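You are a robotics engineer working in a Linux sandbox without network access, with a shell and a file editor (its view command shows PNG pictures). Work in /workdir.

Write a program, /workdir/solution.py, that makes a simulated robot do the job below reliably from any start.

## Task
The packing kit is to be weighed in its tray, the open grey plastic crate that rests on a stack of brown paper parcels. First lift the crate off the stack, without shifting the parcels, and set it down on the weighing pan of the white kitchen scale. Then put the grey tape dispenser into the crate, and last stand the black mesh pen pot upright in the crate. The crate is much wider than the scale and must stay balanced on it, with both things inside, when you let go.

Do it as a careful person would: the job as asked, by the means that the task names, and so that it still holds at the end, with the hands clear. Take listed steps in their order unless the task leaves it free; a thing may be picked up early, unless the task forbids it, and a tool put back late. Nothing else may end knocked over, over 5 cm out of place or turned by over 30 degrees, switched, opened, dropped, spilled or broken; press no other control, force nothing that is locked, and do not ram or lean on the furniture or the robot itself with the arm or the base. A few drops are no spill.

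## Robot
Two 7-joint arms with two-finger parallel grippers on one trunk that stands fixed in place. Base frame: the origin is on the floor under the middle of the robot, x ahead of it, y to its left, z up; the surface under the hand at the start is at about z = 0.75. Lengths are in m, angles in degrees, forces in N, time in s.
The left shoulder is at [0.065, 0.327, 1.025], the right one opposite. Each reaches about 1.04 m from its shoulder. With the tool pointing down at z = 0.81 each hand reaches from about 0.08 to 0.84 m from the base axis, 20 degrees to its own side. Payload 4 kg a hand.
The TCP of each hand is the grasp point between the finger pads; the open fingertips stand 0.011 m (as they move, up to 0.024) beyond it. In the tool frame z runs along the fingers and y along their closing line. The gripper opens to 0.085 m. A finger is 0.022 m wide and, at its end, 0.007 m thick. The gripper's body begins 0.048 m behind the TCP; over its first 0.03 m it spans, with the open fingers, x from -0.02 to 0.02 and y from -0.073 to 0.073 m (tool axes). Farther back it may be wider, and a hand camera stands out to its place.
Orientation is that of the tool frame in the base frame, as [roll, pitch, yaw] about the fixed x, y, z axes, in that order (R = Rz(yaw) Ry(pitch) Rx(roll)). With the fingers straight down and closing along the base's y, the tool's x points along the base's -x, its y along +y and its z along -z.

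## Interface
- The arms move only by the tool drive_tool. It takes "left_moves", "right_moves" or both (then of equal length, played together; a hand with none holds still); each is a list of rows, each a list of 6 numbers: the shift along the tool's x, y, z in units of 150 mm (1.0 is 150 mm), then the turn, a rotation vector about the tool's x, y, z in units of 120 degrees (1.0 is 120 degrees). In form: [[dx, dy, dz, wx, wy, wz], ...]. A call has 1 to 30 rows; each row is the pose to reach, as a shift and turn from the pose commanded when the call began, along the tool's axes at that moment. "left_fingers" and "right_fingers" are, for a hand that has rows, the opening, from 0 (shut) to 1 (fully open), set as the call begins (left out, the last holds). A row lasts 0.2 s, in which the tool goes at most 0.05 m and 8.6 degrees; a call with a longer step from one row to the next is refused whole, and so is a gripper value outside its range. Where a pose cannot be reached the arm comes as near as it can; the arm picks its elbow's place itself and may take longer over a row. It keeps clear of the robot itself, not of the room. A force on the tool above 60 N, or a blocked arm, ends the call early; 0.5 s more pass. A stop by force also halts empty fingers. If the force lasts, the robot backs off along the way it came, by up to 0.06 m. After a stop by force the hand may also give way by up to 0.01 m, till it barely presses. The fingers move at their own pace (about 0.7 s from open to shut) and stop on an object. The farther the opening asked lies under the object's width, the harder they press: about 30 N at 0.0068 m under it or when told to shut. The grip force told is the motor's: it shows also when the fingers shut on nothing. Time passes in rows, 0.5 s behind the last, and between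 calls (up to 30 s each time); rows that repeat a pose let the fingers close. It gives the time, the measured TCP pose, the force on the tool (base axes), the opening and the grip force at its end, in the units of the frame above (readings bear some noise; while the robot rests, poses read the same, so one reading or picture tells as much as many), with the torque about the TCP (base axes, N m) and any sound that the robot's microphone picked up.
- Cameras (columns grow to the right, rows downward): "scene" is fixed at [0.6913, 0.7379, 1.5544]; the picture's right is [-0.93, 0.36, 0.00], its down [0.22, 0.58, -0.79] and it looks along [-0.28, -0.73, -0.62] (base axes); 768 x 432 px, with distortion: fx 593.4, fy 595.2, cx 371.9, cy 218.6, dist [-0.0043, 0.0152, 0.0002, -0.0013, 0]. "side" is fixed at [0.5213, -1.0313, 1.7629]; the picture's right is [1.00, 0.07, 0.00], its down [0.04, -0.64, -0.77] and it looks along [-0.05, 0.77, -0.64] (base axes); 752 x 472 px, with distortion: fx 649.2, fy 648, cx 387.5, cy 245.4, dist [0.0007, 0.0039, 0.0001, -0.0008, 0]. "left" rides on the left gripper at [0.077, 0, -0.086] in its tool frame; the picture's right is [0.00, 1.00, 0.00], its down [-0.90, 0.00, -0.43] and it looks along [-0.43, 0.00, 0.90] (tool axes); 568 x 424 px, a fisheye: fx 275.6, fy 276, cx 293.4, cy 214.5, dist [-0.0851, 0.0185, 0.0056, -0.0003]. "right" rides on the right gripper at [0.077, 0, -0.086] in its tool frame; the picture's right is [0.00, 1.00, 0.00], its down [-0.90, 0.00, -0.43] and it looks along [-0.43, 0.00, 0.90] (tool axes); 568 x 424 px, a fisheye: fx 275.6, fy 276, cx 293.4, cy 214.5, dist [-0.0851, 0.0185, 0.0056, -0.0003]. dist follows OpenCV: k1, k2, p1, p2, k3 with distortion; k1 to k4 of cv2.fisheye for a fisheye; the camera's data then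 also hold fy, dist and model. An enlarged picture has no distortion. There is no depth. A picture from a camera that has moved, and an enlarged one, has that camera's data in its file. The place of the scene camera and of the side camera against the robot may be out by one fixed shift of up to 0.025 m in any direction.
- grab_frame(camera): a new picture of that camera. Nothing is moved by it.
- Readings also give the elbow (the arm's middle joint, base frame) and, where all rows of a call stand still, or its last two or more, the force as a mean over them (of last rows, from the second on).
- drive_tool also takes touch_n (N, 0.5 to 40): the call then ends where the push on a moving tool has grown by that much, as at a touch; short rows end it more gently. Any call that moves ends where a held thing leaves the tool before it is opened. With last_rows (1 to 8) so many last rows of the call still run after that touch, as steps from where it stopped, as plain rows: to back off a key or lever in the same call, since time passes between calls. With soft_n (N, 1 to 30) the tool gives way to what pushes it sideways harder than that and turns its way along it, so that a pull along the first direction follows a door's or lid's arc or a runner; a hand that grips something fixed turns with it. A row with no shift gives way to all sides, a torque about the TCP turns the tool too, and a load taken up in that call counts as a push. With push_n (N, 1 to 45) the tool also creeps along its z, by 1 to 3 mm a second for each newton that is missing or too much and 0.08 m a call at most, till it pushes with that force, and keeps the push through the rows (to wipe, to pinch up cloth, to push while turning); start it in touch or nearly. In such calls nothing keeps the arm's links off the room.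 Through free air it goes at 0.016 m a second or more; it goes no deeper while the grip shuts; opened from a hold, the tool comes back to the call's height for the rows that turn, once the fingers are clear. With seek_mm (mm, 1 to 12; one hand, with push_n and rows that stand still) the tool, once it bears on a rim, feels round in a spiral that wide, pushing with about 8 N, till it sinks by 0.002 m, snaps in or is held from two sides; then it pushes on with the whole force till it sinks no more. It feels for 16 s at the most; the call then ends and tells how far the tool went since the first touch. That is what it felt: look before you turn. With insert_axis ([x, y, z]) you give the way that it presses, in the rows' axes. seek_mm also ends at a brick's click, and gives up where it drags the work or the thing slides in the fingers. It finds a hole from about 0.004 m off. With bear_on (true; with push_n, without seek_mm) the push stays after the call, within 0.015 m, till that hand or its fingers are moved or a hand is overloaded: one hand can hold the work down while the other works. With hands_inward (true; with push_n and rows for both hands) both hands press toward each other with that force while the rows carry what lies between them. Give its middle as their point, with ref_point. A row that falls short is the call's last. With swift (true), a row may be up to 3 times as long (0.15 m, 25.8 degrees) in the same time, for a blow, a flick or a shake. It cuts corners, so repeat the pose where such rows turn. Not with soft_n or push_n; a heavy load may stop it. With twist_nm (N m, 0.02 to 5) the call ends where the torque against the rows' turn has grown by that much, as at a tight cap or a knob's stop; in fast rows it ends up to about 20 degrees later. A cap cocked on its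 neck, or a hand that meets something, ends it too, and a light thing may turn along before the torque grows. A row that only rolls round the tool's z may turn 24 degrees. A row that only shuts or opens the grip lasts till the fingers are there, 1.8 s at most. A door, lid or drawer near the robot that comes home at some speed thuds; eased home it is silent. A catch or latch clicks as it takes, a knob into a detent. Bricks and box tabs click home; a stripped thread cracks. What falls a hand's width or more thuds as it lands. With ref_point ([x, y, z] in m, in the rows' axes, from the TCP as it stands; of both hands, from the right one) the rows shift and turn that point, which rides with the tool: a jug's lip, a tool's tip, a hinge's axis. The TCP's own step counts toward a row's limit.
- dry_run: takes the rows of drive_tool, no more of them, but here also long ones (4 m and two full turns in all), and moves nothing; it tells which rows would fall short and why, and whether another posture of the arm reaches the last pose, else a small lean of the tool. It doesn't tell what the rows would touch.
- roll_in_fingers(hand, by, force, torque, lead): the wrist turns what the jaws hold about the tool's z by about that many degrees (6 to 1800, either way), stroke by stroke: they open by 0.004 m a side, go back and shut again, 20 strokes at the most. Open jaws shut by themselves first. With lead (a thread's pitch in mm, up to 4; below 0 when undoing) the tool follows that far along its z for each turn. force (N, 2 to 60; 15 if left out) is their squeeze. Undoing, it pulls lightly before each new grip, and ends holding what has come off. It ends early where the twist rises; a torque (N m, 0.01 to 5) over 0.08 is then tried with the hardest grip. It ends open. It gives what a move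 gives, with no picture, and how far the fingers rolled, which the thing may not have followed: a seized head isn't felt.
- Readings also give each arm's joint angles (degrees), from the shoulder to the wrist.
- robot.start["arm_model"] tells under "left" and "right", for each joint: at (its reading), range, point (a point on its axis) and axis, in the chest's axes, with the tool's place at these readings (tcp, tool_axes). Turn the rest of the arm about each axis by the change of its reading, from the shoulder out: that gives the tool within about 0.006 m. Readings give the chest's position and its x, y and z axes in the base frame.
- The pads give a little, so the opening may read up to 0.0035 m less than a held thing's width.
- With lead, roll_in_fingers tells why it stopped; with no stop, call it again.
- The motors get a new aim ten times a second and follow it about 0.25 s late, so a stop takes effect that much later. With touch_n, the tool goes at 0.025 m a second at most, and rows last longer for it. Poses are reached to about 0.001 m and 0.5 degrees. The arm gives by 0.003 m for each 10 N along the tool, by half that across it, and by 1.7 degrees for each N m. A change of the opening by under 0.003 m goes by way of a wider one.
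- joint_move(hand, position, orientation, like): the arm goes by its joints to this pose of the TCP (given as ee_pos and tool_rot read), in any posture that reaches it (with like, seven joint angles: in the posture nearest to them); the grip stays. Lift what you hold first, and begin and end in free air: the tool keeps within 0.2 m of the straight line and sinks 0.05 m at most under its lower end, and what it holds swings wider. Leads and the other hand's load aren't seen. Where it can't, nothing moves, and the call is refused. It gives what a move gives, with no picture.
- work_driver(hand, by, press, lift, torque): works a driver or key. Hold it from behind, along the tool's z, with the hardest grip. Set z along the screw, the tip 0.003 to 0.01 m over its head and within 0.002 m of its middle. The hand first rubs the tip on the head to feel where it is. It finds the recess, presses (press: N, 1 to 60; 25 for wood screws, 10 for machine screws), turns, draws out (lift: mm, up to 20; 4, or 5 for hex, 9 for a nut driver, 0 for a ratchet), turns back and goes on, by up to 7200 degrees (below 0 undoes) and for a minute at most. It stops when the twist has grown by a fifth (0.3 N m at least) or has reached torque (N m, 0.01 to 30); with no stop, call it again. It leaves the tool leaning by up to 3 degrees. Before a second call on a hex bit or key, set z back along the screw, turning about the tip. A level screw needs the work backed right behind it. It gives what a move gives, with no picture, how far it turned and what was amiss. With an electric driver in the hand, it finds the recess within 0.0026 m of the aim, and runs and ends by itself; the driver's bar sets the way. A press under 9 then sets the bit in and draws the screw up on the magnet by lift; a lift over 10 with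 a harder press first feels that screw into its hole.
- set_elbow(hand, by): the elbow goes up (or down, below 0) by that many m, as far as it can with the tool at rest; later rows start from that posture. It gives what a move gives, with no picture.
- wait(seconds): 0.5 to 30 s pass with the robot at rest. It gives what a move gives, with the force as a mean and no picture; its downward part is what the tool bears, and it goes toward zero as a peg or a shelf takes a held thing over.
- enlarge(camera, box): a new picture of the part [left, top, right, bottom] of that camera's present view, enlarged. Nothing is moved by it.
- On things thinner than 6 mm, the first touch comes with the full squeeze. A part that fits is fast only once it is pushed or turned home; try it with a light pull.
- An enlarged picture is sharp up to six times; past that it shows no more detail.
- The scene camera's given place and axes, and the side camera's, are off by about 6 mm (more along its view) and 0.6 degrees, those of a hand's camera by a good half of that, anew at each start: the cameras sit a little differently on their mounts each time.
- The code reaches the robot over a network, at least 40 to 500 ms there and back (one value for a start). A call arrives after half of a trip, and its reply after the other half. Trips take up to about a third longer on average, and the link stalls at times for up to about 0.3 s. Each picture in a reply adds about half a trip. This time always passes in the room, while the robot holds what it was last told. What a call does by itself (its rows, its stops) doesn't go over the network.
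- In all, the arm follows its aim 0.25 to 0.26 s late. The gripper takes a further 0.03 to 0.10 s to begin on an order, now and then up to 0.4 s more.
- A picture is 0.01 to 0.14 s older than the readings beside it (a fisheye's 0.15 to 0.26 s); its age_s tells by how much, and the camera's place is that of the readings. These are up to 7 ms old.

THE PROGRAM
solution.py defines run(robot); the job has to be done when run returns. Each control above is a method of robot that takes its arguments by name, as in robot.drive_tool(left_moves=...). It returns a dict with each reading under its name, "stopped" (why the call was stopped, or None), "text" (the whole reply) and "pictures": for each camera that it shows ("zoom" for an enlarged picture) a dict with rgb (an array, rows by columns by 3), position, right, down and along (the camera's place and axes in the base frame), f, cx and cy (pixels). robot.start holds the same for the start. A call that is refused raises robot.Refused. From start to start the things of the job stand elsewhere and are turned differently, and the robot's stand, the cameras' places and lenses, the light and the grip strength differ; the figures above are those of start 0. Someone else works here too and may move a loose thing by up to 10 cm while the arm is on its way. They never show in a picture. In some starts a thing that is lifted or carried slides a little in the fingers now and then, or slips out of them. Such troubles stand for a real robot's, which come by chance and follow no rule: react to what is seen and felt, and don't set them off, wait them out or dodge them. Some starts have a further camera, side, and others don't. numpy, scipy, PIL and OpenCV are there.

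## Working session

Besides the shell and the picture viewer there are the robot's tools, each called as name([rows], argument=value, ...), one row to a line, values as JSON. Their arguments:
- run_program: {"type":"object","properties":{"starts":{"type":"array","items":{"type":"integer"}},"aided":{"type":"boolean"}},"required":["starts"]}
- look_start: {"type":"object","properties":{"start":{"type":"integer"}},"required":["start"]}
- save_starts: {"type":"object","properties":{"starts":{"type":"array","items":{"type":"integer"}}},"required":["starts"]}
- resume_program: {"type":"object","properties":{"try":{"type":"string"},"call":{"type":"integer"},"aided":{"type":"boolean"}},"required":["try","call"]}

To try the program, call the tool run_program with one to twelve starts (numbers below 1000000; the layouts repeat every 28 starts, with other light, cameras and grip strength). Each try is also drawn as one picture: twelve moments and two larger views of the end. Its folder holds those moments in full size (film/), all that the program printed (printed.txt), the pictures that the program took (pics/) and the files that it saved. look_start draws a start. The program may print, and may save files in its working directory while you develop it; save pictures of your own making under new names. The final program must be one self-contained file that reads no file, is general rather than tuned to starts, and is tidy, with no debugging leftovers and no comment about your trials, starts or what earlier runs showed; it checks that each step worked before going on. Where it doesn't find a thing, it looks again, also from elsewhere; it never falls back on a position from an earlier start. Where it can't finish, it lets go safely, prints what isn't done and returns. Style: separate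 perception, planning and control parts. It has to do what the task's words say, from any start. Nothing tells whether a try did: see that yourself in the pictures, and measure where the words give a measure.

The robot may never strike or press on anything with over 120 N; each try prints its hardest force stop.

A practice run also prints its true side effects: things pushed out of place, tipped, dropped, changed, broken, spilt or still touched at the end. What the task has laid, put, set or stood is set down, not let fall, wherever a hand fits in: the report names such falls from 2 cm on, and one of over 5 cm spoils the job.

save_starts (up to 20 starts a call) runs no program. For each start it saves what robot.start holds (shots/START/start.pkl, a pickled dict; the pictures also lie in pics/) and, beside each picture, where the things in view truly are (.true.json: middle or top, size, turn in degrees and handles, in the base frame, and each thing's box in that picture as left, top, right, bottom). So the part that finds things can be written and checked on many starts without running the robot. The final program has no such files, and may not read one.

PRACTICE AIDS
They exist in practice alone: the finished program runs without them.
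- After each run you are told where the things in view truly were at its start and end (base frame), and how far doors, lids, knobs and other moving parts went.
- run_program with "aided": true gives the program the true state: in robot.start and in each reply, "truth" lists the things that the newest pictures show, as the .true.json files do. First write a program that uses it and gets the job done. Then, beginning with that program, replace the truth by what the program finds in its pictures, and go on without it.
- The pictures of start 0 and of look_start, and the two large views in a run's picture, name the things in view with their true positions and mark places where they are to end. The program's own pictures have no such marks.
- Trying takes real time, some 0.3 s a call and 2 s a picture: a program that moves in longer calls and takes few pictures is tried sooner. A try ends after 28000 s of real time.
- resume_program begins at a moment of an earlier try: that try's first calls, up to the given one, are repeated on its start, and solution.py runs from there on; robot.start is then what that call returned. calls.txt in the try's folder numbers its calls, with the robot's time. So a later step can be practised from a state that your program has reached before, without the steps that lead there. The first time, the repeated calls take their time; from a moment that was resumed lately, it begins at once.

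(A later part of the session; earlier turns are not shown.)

```bash
cd /workdir/dev; sed -n 420,714p p2_vision.py
```

```text
    frame: np.ndarray
    score: float      # the share of the visible edge pieces that the picture bears out
    seen: float       # the share of all edge pieces that it bears out
    matches: Matches

    @property
    def merit(self):
        return self.score * np.sqrt(self.seen)


def fit(view, kind, frame, screens, freedom=RESTING, slack=0.008):
    """Draws a shape, from a pose that is right to within slack, onto the edges in a picture."""
    shape, freedom = shape_of(kind, frame), np.maximum(ANYHOW if is_lying(frame) else freedom, view.doubt)
    scale = view.picture["f"] / np.linalg.norm(view.eye - frame[:3, 3])
    for share in (1.0, 1.0, 0.6, 0.35, 0.2, 0.0):
        own_walls = solids_of(kind, frame)[1:] if kind == "crate" else []
        matches = match_edges(view, shape, frame, max(share * slack * scale, 0.002 * scale, 2.0), [*screens, *own_walls])
        if matches is None:
            return Sighting(kind, frame, 0.0, 0.0, None)
        softness = max(0.3 * share * slack * scale, 0.001 * scale, 1.0)
        frame = nudged(frame, solve(lambda change: matches.errors(nudged(frame, change)), matches.weights, freedom, softness))
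    borne_out = matches.weights * np.exp(-0.5 * (matches.errors(frame) / (1.3 * softness)) ** 2)
    borne_out *= shape.coat_fits(view, frame, screens)
    return Sighting(kind, frame, borne_out.mean(), borne_out.sum() / shape.fitted.sum(), matches)


def best_of(sightings, expected=False):
    """The best convincing sighting, or None. Less will do for a thing that is where it is expected."""
    def convincing(sighting):
        shape = shape_of(sighting.kind, sighting.frame)
        bar, least = (0.72 * shape.bar, 0.4 * shape.least) if expected else (shape.bar, shape.least)
        return sighting.score >= bar and sighting.seen >= least

    return max(filter(convincing, filter(None, sightings)), key=lambda sighting: sighting.merit, default=None)


def support_height(things, point):
    """The height of the topmost surface at a point: the table, the parcels, the scale or the crate's floor."""
    heights = [TABLE_Z]
    for kind, size, top in (("stack", STACK_SIZE, STACK_SIZE[2]), ("scale", SCALE_SIZE, SCALE_SIZE[2]),
                            ("crate", CRATE_SIZE, CRATE_FLOOR)):
        if kind in things:
            frame = things[kind]
            if np.all(np.abs(local(frame, (point[0], point[1], frame[2, 3]))[:2]) < size[:2] / 2):
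                heights.append(frame[2, 3] + top)
    return max(heights)


def usual_heights(kind):
    return {TABLE_Z + STACK_SIZE[2], TABLE_Z + SCALE_SIZE[2]} if kind == "crate" else {TABLE_Z}


def levelled(kind, frame):
    """A roughly seen pose, set level at the nearest height at which such a thing stands."""
    return level_pose(*frame[:2, 3], min(usual_heights(kind), key=lambda z: abs(z - frame[2, 3])), yaw_of(frame))


def level_attitudes(kind, posture, others, about, radius):
    """Groups of attitudes in which a thing can rest, in a posture, on the surfaces near a pose."""
    shape, heights = shape_of(kind, posture), usual_heights(kind)
    if kind in LOOSE:
        ticks = np.linspace(-radius, radius, 9)
        heights = {support_height(others, about[:2, 3] + (x, y)) for x in ticks for y in ticks}
    yaws = yaw_of(about) + np.arange(-shape.span / 2, shape.span / 2 + 1, shape.yaw_step)
    for z in heights:
        for group in np.array_split(yaws, 2 if shape.span == 360 else 1):
            yield [level_pose(0.0, 0.0, z, yaw) @ posture for yaw in group]


def tilted_attitudes(about):
    """Groups of attitudes in which the crate can lean on something, or hang, after it has slipped."""
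    for z in np.arange(TABLE_Z + 0.015, TABLE_Z + STACK_SIZE[2] + 0.04, 0.015):
        yield [level_pose(0.0, 0.0, z, yaw_of(about) + yaw) @ turn(X, roll) @ turn(Y, pitch)
               for yaw in (-6, 0, 6) for roll in range(-24, 31, 6) for pitch in (-7, 0, 7)]


def sightings_near(view, kind, things, about, radius, fallen=False):
    """Fits of a thing within a radius of a pose; if it may have fallen, in other postures as well."""
    others = {name: frame for name, frame in things.items() if name != kind}
    screens = obstacles(others)
    for posture in postures(kind)[:None if fallen else 1]:
        ballot = Ballot(view, shape_of(kind, posture), about[:3, 3], radius, screens)
        for group in level_attitudes(kind, posture, others, about, radius):
            starts = (start for start in ballot.winners(group, 40) if kind not in LOOSE or rests(kind, start, others))
            for start in islice(starts, 4):
                yield fit(view, kind, start, screens)
    if fallen and kind == "crate":
        for group in tilted_attitudes(about):
            for start in ballot.winners(group, 2):
                yield fit(view, kind, fit(view, kind, start, screens, ANYHOW).frame, screens, ANYHOW)


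def rests(kind, frame, others):
    """Whether a thing at this pose would rest on the surface under it."""
    outline = place(frame, OUTLINES[kind][:, :3])
    return abs(outline[:, 2].min() - support_height(others, outline.mean(axis=0))) < 0.005


def recognise(view, kind, things, about, radius, fallen=False):
    return best_of(sightings_near(view, kind, things, about, radius, fallen))


def track(view, kind, things, held=False):
    """The sighting of a thing at about its known pose, or None."""
    frame, screens = things[kind], obstacles(things, without=(kind,))
    attitudes = [turn(Z, yaw) @ shifted(frame, -frame[:3, 3] * (1, 1, 0)) for yaw in (0, -4, 4)]
    starts = [frame, *Ballot(view, shape_of(kind, frame), frame[:3, 3], 0.02, screens).winners(attitudes, 2)]
    sightings = [fit(view, kind, start, screens, ANYHOW if held else RESTING) for start in starts]
    if kind == "crate" and not held:
        leaning = fit(view, kind, fit(view, kind, frame, screens, ANYHOW).frame, screens, ANYHOW)
        if tilt_of(leaning.frame) > LEVEL_WITHIN and leaning.merit > 1.2 * max(each.merit for each in sightings):
            sightings.append(leaning)
    return best_of(sightings, expected=True)


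def is_still_there(view, kind, things):
    """Whether a close view, in which fingers hide part of a thing, bears out its known pose."""
    frame = things[kind]
    sighting = fit(view, kind, frame, obstacles(things, without=(kind,)))
    return sighting.score >= 0.6 * shape_of(kind, frame).bar and displacement(kind, frame, sighting.frame) <= 0.01


def right_way_round(views, things):
    """The crate's pose or its twin turned by half, whichever the views bear out: its holes lie off its middle."""
    screens = obstacles(things, without=("crate",))
    twins = things["crate"], things["crate"] @ pose(2 * HOLES_OFFSET * X) @ turn(Z, 180)
    return max(twins, key=lambda frame: sum(fit(view, "crate", frame, screens, slack=0.002).seen for view in views))


class Eyes:
    """The two hand cameras, with the errors of their mounts and their latest views."""

    def __init__(self, robot, body):
        self.robot, self.body = robot, body
        self.mounts, self.doubt = {hand: np.eye(4) for hand in HANDS}, MOUNT_ERROR
        self.views = deque(maxlen=24)
        for hand in HANDS:
            self._keep(hand, robot.start["pictures"][hand])

    def _keep(self, hand, picture):
        view = View(hand, picture, self.body.tool(hand), self.body.opening(hand))
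        view.frame, view.doubt = view.stated @ self.mounts[hand], self.doubt
        self.views.append(view)
        return view

    def look(self, hand):
        return self._keep(hand, self.robot.grab_frame(camera=hand)["pictures"][hand])

    def calibrate(self, things):
        """Finds the mounts' errors from the views so far, and returns the things' corrected poses.

        The things must have stood still, level and at known heights, while the hands turned.
        """
        for _ in range(3):
            sightings = filter(None, (track(view, kind, things) for view in self.views for kind in things))
            sightings = [sighting for sighting in sightings if distance(sighting.frame, things[sighting.kind]) < 0.02]
            if not sightings:
                raise Setback("the cameras' views don't agree")
            self.mounts, things = self._adjusted(things, sightings)
            for view in self.views:
                view.frame = view.stated @ self.mounts[view.hand]
        self.doubt = np.zeros(6)
        for view in self.views:
            view.doubt = self.doubt
        return things

    def _adjusted(self, things, sightings):
        """The mounts and the poses that agree best with the edges of all these sightings."""
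        def unpack(change):
            parts = change.reshape(-1, 6)
            return ({hand: self.mounts[hand] @ nudged(np.eye(4), part) for hand, part in zip(HANDS, parts)},
                    {kind: nudged(things[kind], part) for kind, part in zip(things, parts[len(HANDS):])})

        def errors_of(change):
            mounts, frames = unpack(change)
            return np.concatenate([matches.errors(frames[kind], matches.view.stated @ mounts[matches.view.hand])
                                   for kind, matches in edges])

        edges = [(sighting.kind, sighting.matches) for sighting in sightings]
        spread = np.concatenate([MOUNT_ERROR] * len(HANDS) + [RESTING] * len(things))
        return unpack(solve(errors_of, np.concatenate([matches.weights for _, matches in edges]), spread, 1.5))


class Scene:
    """What is known of the things' places."""

    # Anywhere this far out something tall may stand, for all that is known before the survey.
    UNSURVEYED = block(pose((1.1, 0.0, TABLE_Z)), (1.0, 4.0, 0.45))

    def __init__(self):
        self.things = {}        # the pose of each thing whose place is known
        self.lost = {}          # where each of the others was last
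        self.dropped = set()    # things that fell and haven't been set down since
        self.hint = None        # a doubtful sighting from the latest search
        self.surveyed = False
        self.clutter = CLUTTER  # where unknown things may be in the way of a carried one

    def solids(self, without=()):
        """What a hand has to keep clear of."""
        solids = obstacles(self.things, without)
        if "crate" in self.lost:
            solids += solids_of("crate", self.lost["crate"])
        return solids if self.surveyed or "fan" in self.things else [*solids, self.UNSURVEYED]

    def lose(self, kind):
        if kind in self.things:
            self.lost[kind] = self.things.pop(kind)

    def spot(self, kind, views):
        """Searches some views for a thing and tells whether it is in one."""
        sightings, last = [], self.lost.get(kind)
        for view in views:
            if kind == "stack":
                about, radius = self.things["crate"], 0.04
            else:
                ahead = view.eye + 0.15 * view.frame[:3, 2]
                about, radius = level_pose(*ahead, 0.0 if last is None else yaw_of(last)), 0.5
            sightings += sightings_near(view, kind, self.things, about, radius, kind in LOOSE and last is not None)
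            if kind == "crate" and last is not None:
                sightings += sightings_near(view, kind, self.things, last, CRATE_FALLS_WITHIN, fallen=True)
        sighting, self.hint = best_of(sightings), best_of(sightings, expected=True)
        if sighting is not None:
            self.things[kind] = sighting.frame
            self.lost.pop(kind, None)
        return sighting is not None

    def shows(self, view, kind):
        """Whether a view should show nearly all of a thing, and from near enough."""
        points = place(self.things[kind], shape_of(kind, self.things[kind]).points)
        return (view.sees(points, obstacles(self.things, without=(kind,))).mean() > 0.9
                and distance(view.frame, self.things[kind]) < 0.55)

    def confirm(self, view, kind):
        """Brings a thing's pose up to date from a view. It is a setback if the thing has gone elsewhere."""
        before = self.things[kind]
        sighting = track(view, kind, self.things)
        nearby = recognise(view, kind, self.things, before, 0.13, fallen=is_lying(before))
        if nearby is not None and (sighting is None or nearby.merit > 1.1 * sighting.merit):
            sighting = nearby
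        if sighting is None:
            self.lose(kind)
            raise Setback(f"the {kind} isn't seen where it was")
        moved = displacement(kind, before, sighting.frame) > (0.006 if kind == "scale" else 0.02)
        if moved or kind != "scale":
            self.things[kind] = sighting.frame
        if moved:
            raise Setback(f"the {kind} has moved")

    def glance(self, view, kinds):
        """Confirms those of the things that a view shows well."""
        for kind in kinds:
            if kind in self.things and self.shows(view, kind):
                self.confirm(view, kind)


class BareTable:
    """How much plain table there is round each point, as far as the views show it."""

    CELL = 0.005

    def __init__(self, views, things, kind, anchor):
        """The place of the thing that is to be moved counts, and plain surface that joins the anchor."""
        self.xs, self.ys = np.arange(0.1, 1.1, self.CELL), np.arange(-0.9, 0.9, self.CELL)
        self.grid = np.dstack(np.broadcast_arrays(self.xs[:, None], self.ys[None, :], TABLE_Z))
        bare, by_anchor = (solids_of(name, things[name])[0].gap(self.grid) < gap
                           for name, gap in ((kind, 0.02), (anchor, 0.035)))
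        for view in views:
            plain = self._plain(view, obstacles(things))
            labels = cv2.connectedComponents(plain.astype(np.uint8), connectivity=4)[1]
            bare |= np.isin(labels, labels[plain & by_anchor])
        self.room = cv2.distanceTransform(bare.astype(np.uint8), cv2.DIST_L2, 5) * self.CELL

    def _plain(self, view, screens):
        """The cells in which a view shows no edge, but for specks. Dark ground is allowed more grain."""
        colours = cv2.GaussianBlur(view.from_above(self.xs, self.ys, TABLE_Z)[0], (0, 0), 0.8)
        steps = cv2.morphologyEx(colours, cv2.MORPH_GRADIENT, np.ones((3, 3), np.uint8)) @ np.float32([1.0, 2.0, 2.0])
        edges = steps > 0.08 + 6.0 / np.exp(colours[..., 0])
        _, labels, sizes, _ = cv2.connectedComponentsWithStats(edges.astype(np.uint8))
        edges &= sizes[labels, cv2.CC_STAT_AREA] > 20
        plain = ~edges & view.sees(self.grid, screens) & (np.linalg.norm(self.grid - view.eye, axis=2) < 0.7)
        return cv2.morphologyEx(plain.astype(np.uint8), cv2.MORPH_OPEN, np.ones((5, 5), np.uint8)) > 0

    def points(self, room):
        """A sparse grid of the points with that much room."""
        return self.grid[::3, ::3][self.room[::3, ::3] >= room]

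    def room_at(self, points):
        cells = np.round((points[..., :2] - (self.xs[0], self.ys[0])) / self.CELL).astype(int)
        return self.room[tuple(np.moveaxis(np.clip(cells, 0, np.array(self.room.shape) - 1), -1, 0))]

    def gap(self, points):
        """How far points stay from whatever may stand where the table isn't seen to be bare."""
        return np.maximum(CLUTTER.gap(points), self.room_at(points) + 2 * self.CELL)
```

```bash
cd /workdir/dev; cat p3_planning.py
```

```text
# ======================================================================================
# Planning: goals, grasps, spots, lookouts and routes
# ======================================================================================

DOWN = turn(Y, 180)                                         # the tool pointing down, closing along y
BACK_OFF = pose((0.0, 0.0, -0.075))                         # from a grasp to where the hand waits and looks
WALL_BACK_OFF = pose((0.0, 0.0, -0.05))                     # the same for the crate's walls

# Steps from row to row (m).
FREE, LADEN, CAREFUL, GUARDED, CREEPING = 0.035, 0.025, 0.012, 0.005, 0.002


def clearance(frames, balls, solids):
    """For each frame, the least gap between the balls that ride on it and the solids."""
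    points = place(frames, balls[:, :3])
    return np.min([(solid.gap(points) - balls[:, 3]).min(axis=-1) for solid in solids], axis=0)


def crowding(gaps, least, ample):
    """A cost that is nothing for an ample gap and endless for one below the least."""
    return np.where(gaps < least, np.inf, 4.0 * (np.maximum(ample - gaps, 0.0) / (ample - least)) ** 2)


def button_gap(scale, crates):
    """How far the scale's button stays outside the crate's underside."""
    inner = np.einsum("...i,...ij->...j", place(scale, BUTTON_MIDDLE) - crates[..., :3, 3], crates[..., :3, :2])
    return (np.abs(inner) - CRATE_SIZE[:2] / 2).max(axis=-1) - BUTTON_RADIUS


def crate_is_on_pan(things):
    crate, scale = things["crate"], things["scale"]
    offset = np.abs(local(scale, crate[:3, 3]) - PAN_MIDDLE)
    return bool(tilt_of(crate) < LEVEL_WITHIN and offset[2] < 0.008 and np.all(offset[:2] < PAN_SIZE / 2 - 0.005)
                and button_gap(scale, crate) > -0.003)


def is_in_crate(things, kind):
    outline = local(things["crate"], place(things[kind], OUTLINES[kind][:, :3]))
    return bool(np.all(np.abs(outline[:, :2]) < CRATE_SIZE[:2] / 2) and abs(outline[:, 2].min() - CRATE_FLOOR) < 0.012
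                and (kind != "pot" or tilt_of(things[kind]) < 10.0))


def plan_berth(things):
    """The crate's pose nearest the pan's middle that leaves the button and the parcels untouched."""
    scale = things["scale"]
    ticks = np.arange(-0.06, 0.061, 0.002)
    offsets = np.array([(x, y, 0.0) for x in ticks for y in ticks if np.hypot(x, y) < 0.065])
    yaws = np.arange(-25.0, 25.1)
    square_on = 180.0 * round(yaw_of(things["crate"]) / 180.0)
    berths = arrayed([turn(Z, square_on + yaw) for yaw in yaws], place(scale, PAN_MIDDLE + offsets))
    costs = (np.linalg.norm(offsets, axis=1) + 0.00005 * np.abs(yaws)[:, None]).ravel()
    order = np.argsort(costs)
    order = order[button_gap(scale, berths[order]) >= 0.006]
    fixtures = obstacles(things, without=("crate", "scale", *LOOSE))
    for batch in np.array_split(order, len(order) // 500 + 1):
        free = batch[clearance(berths[batch], OUTLINES["crate"], fixtures) >= 0.009]
        if len(free):
            return berths[free[0]]
    raise Setback("there is no room for the crate on the scale")


def rim_grasp(azimuth, radius, height, lean):
    """The tool pinching a rim, leaning along it."""
    crossing = pose((-0.009 * np.sin(np.radians(lean)), radius, height))
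    return turn(Z, azimuth) @ crossing @ turn(Y, -lean) @ DOWN @ pose((0.0, 0.0, 0.004))


def girth_grasp(azimuth, height, lean):
    """The tool with the lying pot's whole width between its fingers."""
    return pose(height * Z) @ turn(Z, azimuth) @ turn(Y, 90 + lean) @ pose((0.0, 0.0, -0.003))


def both_ways(grasps):
    return np.array([grasp @ turn(Z, roll) for grasp in grasps for roll in (0, 180)])


@dataclass
class Hold:
    """A way of holding a thing."""
    kind: str
    grasps: np.ndarray      # tool poses in the thing's frame
    opening: float          # of the fingers on the way in
    widths: tuple           # the openings that show a proper hold
    touch: float            # N that tell a hand that the thing meets its support
    leeway: float           # how much higher than planned that may happen
    back_off: np.ndarray    # from the grasp to where the hand waits and looks


BY_THE_WALLS = Hold("crate", both_ways([rim_grasp(azimuth, (CRATE_SIZE[1] - CRATE_WALL) / 2, CRATE_SIZE[2], lean)
                                        for azimuth in (0, 180) for lean in range(-30, 31, 10)]),
                    opening=0.034, widths=(0.005, 0.022), touch=4.0, leeway=0.008, back_off=WALL_BACK_OFF)
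BY_THE_BODY = Hold("dispenser", both_ways([pose((0.0, 0.0, 0.031)) @ DOWN]
                                          + [pose((0.005, 0.0, 0.036)) @ turn(X, roll) @ DOWN for roll in (-90, 90)]),
                   opening=FULL_OPENING, widths=(0.045, 0.078), touch=4.0, leeway=0.025, back_off=BACK_OFF)
BY_THE_RIM = Hold("pot", both_ways([rim_grasp(azimuth, POT_RADIUS - 0.002, POT_HEIGHT, lean)
                                    for azimuth in range(0, 360, 30) for lean in range(-45, 46, 15)]),
                  opening=0.040, widths=(0.002, 0.020), touch=2.5, leeway=0.025, back_off=BACK_OFF)
BY_THE_GIRTH = Hold("pot", both_ways([girth_grasp(azimuth, height, lean) for azimuth in range(-30, 31, 15)
                                      for height in (0.03, 0.05, 0.07) for lean in (-15, 0, 15)]),
                    opening=FULL_OPENING, widths=(0.068, 0.083), touch=2.5, leeway=0.025, back_off=BACK_OFF)
USUAL_HOLD = {"dispenser": BY_THE_BODY, "pot": BY_THE_RIM}


class Arm:
    """What one arm can reach, and the ways that its hand can take."""

    def __init__(self, hand, start):
        model = start["arm_model"][hand]
        joints = np.array(model["point"])
        self.hand, self.side = hand, 1 if hand == "left" else -1
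        self.shoulder = joints[1] + start["chest position"]
        self.wrist_back = np.linalg.norm(model["tcp"] - joints[5])
        self.upper_arm, self.forearm = np.linalg.norm(joints[[3, 5]] - joints[[1, 3]], axis=1)
        self.span = self.upper_arm + self.forearm - 0.02
        self.rest = level_pose(0.36, self.side * 0.60, 1.13, self.side * 45) @ DOWN

    def _wrists(self, tools):
        return tools[..., :3, 3] - self.wrist_back * tools[..., :3, 2] - self.shoulder

    def _angles(self, tools):
        """The tool's lean (a rotation vector), its heading, and the wrist's twist that this takes."""
        pointing, wrists = tools[..., :3, 2], self._wrists(tools)
        lean = unit(np.cross(-Z, pointing)) * np.degrees(np.arccos(np.clip(-pointing[..., 2:], -1.0, 1.0)))
        forward = Rotation.from_rotvec(-lean, degrees=True).apply(-tools[..., :3, 0])
        azimuth = np.degrees(np.arctan2(wrists[..., 1], wrists[..., 0]))
        twist = (self.side * (np.degrees(np.arctan2(forward[..., 1], forward[..., 0])) - azimuth) + 60.0) % 360.0 - 60.0
        return lean, azimuth + self.side * twist, twist

    def heading(self, tools):
        return self._angles(tools)[1]

    def usual_joints(self, tool):
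        """Joint angles from which the arm is free to move on: with the elbow up and a little outward."""
        _, heading, twist = self._angles(tool)
        return np.array([twist - self.side * heading - 30.0, 20.0, -30.0, 80.0, 10.0, 90.0,
                         np.clip(175.0 - twist, -150.0, 150.0)])

    def _bend(self, tools):
        """The angle between the tool and the forearm, with the elbow at its highest."""
        wrists = self._wrists(tools)
        reach, outward = np.linalg.norm(wrists, axis=-1, keepdims=True), unit(wrists)
        along = np.clip((self.forearm ** 2 + reach ** 2 - self.upper_arm ** 2) / (2 * self.forearm * reach), -1.0, 1.0)
        forearms = along * outward - np.sqrt(1.0 - along ** 2) * unit(Z - outward[..., 2:] * outward)
        return np.degrees(np.arccos(np.clip(np.sum(forearms * tools[..., :3, 2], axis=-1), -1.0, 1.0)))

    def strain(self, tools):
        """A cost that grows toward the arm's limits and is endless beyond them."""
        lean, _, twist = self._angles(tools)
        lean, reach = np.linalg.norm(lean, axis=-1), np.linalg.norm(self._wrists(tools), axis=-1)
        return (crowding(self.span - reach, 0.0, 0.06) + crowding(reach, 0.26, 0.34) + (lean / 35.0) ** 2
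                + crowding(np.minimum(twist + 45.0, 290.0 - twist), 0.0, 60.0) + np.where(lean > 65.0, np.inf, 0.0)
                + crowding(110.0 - self._bend(tools), 0.0, 12.0))

    def line(self, start, goal, step):
        """The poses, row by row, from one tool pose to another, turning the way that the wrist can."""
        leans, headings, _ = self._angles(np.array([start, goal]))
        turning = np.linalg.norm(leans[1] - leans[0]) + abs(headings[1] - headings[0])
        count = int(np.ceil(max(distance(start, goal) / step, turning / min(7.0, 250.0 * step + 1.0), 1.0)))
        shares = np.arange(1, count + 1)[:, None] / count
        path = np.tile(np.eye(4), (count, 1, 1))
        path[:, :3, 3] = start[:3, 3] + shares * (goal[:3, 3] - start[:3, 3])
        swing = Rotation.from_rotvec(leans[0] + shares * (leans[1] - leans[0]), degrees=True)
        spin = Rotation.from_rotvec((headings[0] + shares * (headings[1] - headings[0])) * Z, degrees=True)
        path[:, :3, :3] = (swing * spin).as_matrix() @ DOWN[:3, :3]
        return path

    def _raised(self, tool, height, back):
        """The tool at a height at least, drawn toward the shoulder as far as asked or needed."""
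        tool = shifted(tool, max(height - tool[2, 3], 0.0) * Z)
        wrist = self._wrists(tool)
        room = np.sqrt(max((self.span - 0.002) ** 2 - wrist[2] ** 2, 0.0))
        return shifted(tool, -max(np.linalg.norm(wrist[:2]) - room, back) * unit(wrist * (1, 1, 0)))

    def route(self, start, goal, balls, solids, step, clutter=CLUTTER):
        """The lowest and straightest free way up, across and down for the balls that ride on the tool, or None."""
        def room(tools, *more):
            return clearance(np.asarray(tools), balls, [*solids, TABLE, *more]).min()

        @lru_cache(None)
        def turning_point(end, height, back):
            tool = self._raised((start, goal)[end], height, back)
            return tool if room([tool], clutter) >= 0.025 else None

        heights, backs = np.arange(min(start[2, 3], goal[2, 3]), 1.3, 0.015), (0.0, 0.06, 0.15)
        for height, *back in sorted(product(heights, backs, backs), key=lambda way: np.dot(way, (1.0, 0.5, 0.5))):
            over_start, over_goal = (turning_point(end, height, back[end]) for end in (0, 1))
            if over_start is None or over_goal is None:
                continue
            across = self.line(over_start, over_goal, step)
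            if room(across, clutter) < 0.025 or np.isinf(self.strain(across)).any():
                continue
            up, down = self.line(start, over_start, 0.6 * step), self.line(over_goal, goal, CAREFUL)
            if all(room(leg) >= min(room([end]), 0.008) - 0.002 for leg, end in ((up, start), (down, goal))):
                return np.concatenate([up, [over_start], across, [over_goal], down])
        return None

    def lookouts(self, tool, target, solids, screens, eyes_used):
        """Tool poses from which the camera sees round a point, the best first and none like an earlier one."""
        sideways = unit(np.cross(target - self.shoulder, Z))
        sights = [far * unit((aside, 0.0, 1.0)) for far in (0.30, 0.36, 0.42) for aside in (-0.22, -0.7)]
        tools = np.array([pose(target) @ turn(sideways, lean) @ turn(Z, heading) @ DOWN @ pose(-CAMERA_PLACE - sight)
                          for lean, heading, sight in product((0, 15, 30), range(0, 360, 30), sights)])
        tools = tools[np.isfinite(self.strain(tools))]
        eyes = place(tools, CAMERA_PLACE[None])[:, 0]
        points = patch_around(target)
        hidden = [np.any([screen.hides(points, eye) for screen in [*screens, TABLE]], axis=0).mean() for eye in eyes]
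        gaps = clearance(tools, hand_balls(FULL_OPENING), [*solids, CLUTTER])
        # With the upper arm upright, the first and the third joint wind up against each other.
        off_upright = np.linalg.norm(self._wrists(tools) - self.upper_arm * Z, axis=1) - self.forearm
        costs = (self.strain(tools) + crowding(gaps, 0.03, 0.06) + crowding(off_upright, 0.0, 0.06)
                 + 6.0 * np.array(hidden) + np.linalg.norm(tools[:, :3, 3] - tool[:3, 3], axis=1) / 0.3
                 + np.abs(self.heading(tools) - self.heading(tool)) / 150.0 + 6.0 * (1.0 - unit(eyes - target)[:, 2]))
        for eye in eyes_used:
            costs += 6.0 * np.exp(-(np.linalg.norm(eyes - eye, axis=1) / 0.08) ** 2)
        return tools[ranked(costs)]

    def grasp_costs(self, tools, opening, solids):
        """What speaks against having the hand at each of these poses, and backed off from it."""
        costs = np.maximum(self.strain(tools), self.strain(shifted(tools, 0.15 * Z)).clip(max=6.0))
        costs[np.isinf(self.strain(tools @ BACK_OFF))] = np.inf
        usable, balls = np.isfinite(costs), hand_balls(opening)
        if usable.any():
            gaps = np.minimum(clearance(tools[usable], balls, solids), clearance(tools[usable] @ BACK_OFF, balls, solids))
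            costs[usable] += crowding(gaps, 0.005, 0.03) + crowding(clearance(tools[usable], balls, [TABLE]), 0.003, 0.004)
        return costs


def ranked(costs):
    """The indices of the finite costs, the least first."""
    order = np.argsort(costs)
    return order[np.isfinite(costs[order])]


def arrayed(attitudes, points):
    """Every attitude at every point."""
    frames = np.repeat(np.asarray(attitudes), len(points), axis=0)
    frames[:, :3, 3] += np.tile(points, (len(attitudes), 1))
    return frames


def wall_grasps(arm, crate, berth):
    """The grasps on the crate's wall at this arm's side that serve for the whole way, the best first."""
    grasps = BY_THE_WALLS.grasps
    grasps = grasps[arm.side * ((crate @ grasps)[:, 1, 3] - crate[1, 3]) > 0]
    stations = (crate @ grasps @ WALL_BACK_OFF, lifted(berth) @ grasps)
    costs = sum(arm.strain(tools) + np.abs(arm.heading(tools)) / 20.0 for tools in stations)
    return grasps[ranked(costs)]


def part_way(start, goal, share):
    turning = Rotation.from_matrix(goal[:3, :3] @ start[:3, :3].T).as_rotvec()
    return nudged(start, share * np.concatenate([goal[:3, 3] - start[:3, 3], turning]))


def thing_line(start, goal, step):
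    """A carried thing's poses, row by row, from one pose to another."""
    count = int((distance(start, goal) + 0.0035 * angle_between(start, goal)) / step) + 1
    return np.array([part_way(start, goal, row / count) for row in range(1, count + 1)])


def lifted(crate):
    """The crate level, clear of the parcels and no lower than any part of its underside is now."""
    highest = crate[2, 3] + np.abs(crate[2, :2]) @ CRATE_SIZE[:2] / 2
    return level_pose(*crate[:2, 3], max(highest, TABLE_Z + STACK_SIZE[2] + 0.03), yaw_of(crate))


def footprint(berth):
    """The room that the crate takes up in its berth, down to the table."""
    return block(berth, CRATE_SIZE + 0.1 * Z, -0.05 * Z)


def pick_options(arms, things, hold):
    """Each (cost, arm, grasp) by which a loose thing can be taken where it is, the best first."""
    solids, options = obstacles(things, without=(hold.kind,)), []
    for arm in arms:
        costs = arm.grasp_costs(things[hold.kind] @ hold.grasps, hold.opening, solids)
        options += [(costs[index], arm, hold.grasps[index]) for index in ranked(costs)]
    return sorted(options, key=lambda option: option[0])


def is_in_the_way(arms, things, kind, berth):
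    """Whether a loose thing lies in the crate's berth, or so near that it couldn't be taken from there."""
    if is_in_crate(things, kind):
        return False
    options = pick_options(arms, {**things, "crate": berth}, USUAL_HOLD[kind])
    return clearance(things[kind], OUTLINES[kind], [footprint(berth)]) < 0.02 or not options or options[0][0] > 5.0


def setting_attitudes(things, hold):
    """The ways to set a loose thing down. Of the lying ones, only a pot held by its rim can be stood up."""
    frame, posture = things[hold.kind], np.eye(4)
    if is_lying(frame) and hold is not BY_THE_RIM:
        posture = max(postures(hold.kind), key=lambda lying: lying[2, :3] @ frame[2, :3])
    return [turn(Z, yaw) @ posture for yaw in range(0, 360, 15 if hold.kind == "dispenser" else 30)]


def best_spots(frames, costs):
    order = ranked(costs)[:900]
    return frames[order], costs[order]


def middles_of(kind, frames):
    return place(frames, OUTLINES[kind][:, :3]).mean(axis=-2)


def spots_in_crate(things, hold):
    """Places on the crate's floor with their costs: best over the pan, each thing toward its own end."""
    crate, kind = things["crate"], hold.kind
    wanted = place(things["scale"], PAN_MIDDLE) + {"dispenser": -0.04, "pot": 0.06}[kind] * Y
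    floor = list(product(np.arange(-0.105, 0.11, 0.015), np.arange(-0.135, 0.14, 0.015), [CRATE_FLOOR]))
    frames = arrayed(setting_attitudes(things, hold), place(crate, floor))
    around = solids_of("crate", crate)[1:] + obstacles(things, without=(kind, "crate", "scale"))
    return best_spots(frames, np.linalg.norm((middles_of(kind, frames) - wanted)[:, :2], axis=1) / 0.03
                      + crowding(clearance(frames, OUTLINES[kind], around), 0.012, 0.03))


def spots_on_table(arms, things, hold, berth, bare, within):
    """Places on the bare table near a thing, out of the crate's way and easy to take it from, with their costs."""
    kind, points = hold.kind, bare.points(0.05)
    here = middles_of(kind, things[kind])
    frames = arrayed(setting_attitudes(things, hold), points[np.linalg.norm((points - here)[:, :2], axis=1) < within])
    room = bare.room_at(place(frames, OUTLINES[kind][:, :3])).min(axis=1)
    frames, room = frames[room > 0.012], room[room > 0.012]
    around = [*obstacles(things, without=(kind,)), footprint(berth)]
    costs = (np.linalg.norm(middles_of(kind, frames) - here, axis=1) / 0.1 + crowding(room, 0.012, 0.03)
             + crowding(clearance(frames, OUTLINES[kind], around), 0.035, 0.06))
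    if hold is BY_THE_GIRTH:
        pinches = BY_THE_RIM.grasps[(postures(kind)[1] @ BY_THE_RIM.grasps)[:, 2, 2] < -0.7]
        costs += np.min([arm.grasp_costs(frames @ pinch, BY_THE_RIM.opening, around)
                         for arm in arms for pinch in pinches], axis=0)
    return best_spots(frames, costs)


@dataclass
class Transfer:
    """A way for one hand to move a loose thing."""
    arm: Arm
    hold: Hold
    grasp: np.ndarray    # the tool in the thing's frame
    spot: np.ndarray     # where the thing is to rest
    cost: float


def laden_way(arm, hold, grasp, start, spot, solids, clutter):
    """The tool's way with a loose thing to just over a spot on the table, or over the crate's rim; or None."""
    load = OUTLINES[hold.kind].copy()
    load[:, :3] = local(grasp, load[:, :3])
    on_table = place(spot, OUTLINES[hold.kind][:, :3])[:, 2].min() < TABLE_Z + 0.01
    return arm.route(start, shifted(spot, (0.03 if on_table else 0.125) * Z) @ grasp,
                     np.vstack([hand_balls(hold.opening), load]), solids, LADEN, clutter)


def plan_transfers(arms, tools, scene, hold, spots, tried, kept_free=()):
    """Ways to take a loose thing to one of the spots: the best first, low ones and untried ones by choice."""
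    (frames, spot_costs), frame = spots, scene.things[hold.kind]
    solids, plans = scene.solids(without=(hold.kind,)), []
    for pick_cost, arm, grasp in pick_options(arms, scene.things, hold)[:30] if len(frames) else []:
        taking, setting = arm.heading(frame @ grasp), arm.heading(frames @ grasp)
        costs = (pick_cost + spot_costs + arm.grasp_costs(frames @ grasp, hold.opening, [*solids, *kept_free])
                 + np.abs(setting - taking) / 120.0 + abs(taking - arm.heading(tools[arm.hand])) / 240.0
                 + 2.0 * sum(angle_between(frame @ grasp, tool) < 25.0 for tool in tried))
        plans += [Transfer(arm, hold, grasp, frames[index], costs[index]) for index in ranked(costs)[:1]]
    plans = sorted(plans, key=lambda plan: plan.cost)[:8]
    for plan in plans:
        way = laden_way(plan.arm, hold, plan.grasp, frame @ plan.grasp, plan.spot, solids, scene.clutter)
        plan.cost += np.inf if way is None else (way @ np.linalg.inv(plan.grasp))[:, 2, 3].max() / 0.03
    return [plans[index] for index in ranked(np.array([plan.cost for plan in plans]))]


def patch_around(point):
    """Points on a level square round one that is to be looked at."""
    ticks = np.linspace(-0.08, 0.08, 5)
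    return point + np.array([(x, y, 0.0) for x in ticks for y in ticks])


def times_visited(point, visited):
    return sum(np.linalg.norm(point[:2] - earlier[:2]) < 0.05 for earlier in visited)


def next_place_to_search(views, solids, near, visited=()):
    """The place on the table that the views have shown least, the nearer to a point the better."""
    def promise(point):
        patch = patch_around(point)
        unseen = np.all([solid.gap(patch) > 0.03 for solid in [*solids, TABLE]], axis=0).astype(float)
        for view in views:
            unseen[view.sees(patch, solids) & (np.linalg.norm(patch - view.eye, axis=1) < 0.5)] *= 0.2
        return unseen.mean() * 0.3 ** times_visited(point, visited) / (0.3 + np.linalg.norm(point[:2] - near[:2]))

    return max((np.array([x, y, TABLE_Z + 0.05]) for x in (0.35, 0.55, 0.75) for y in np.arange(-0.6, 0.61, 0.15)),
               key=promise)
```

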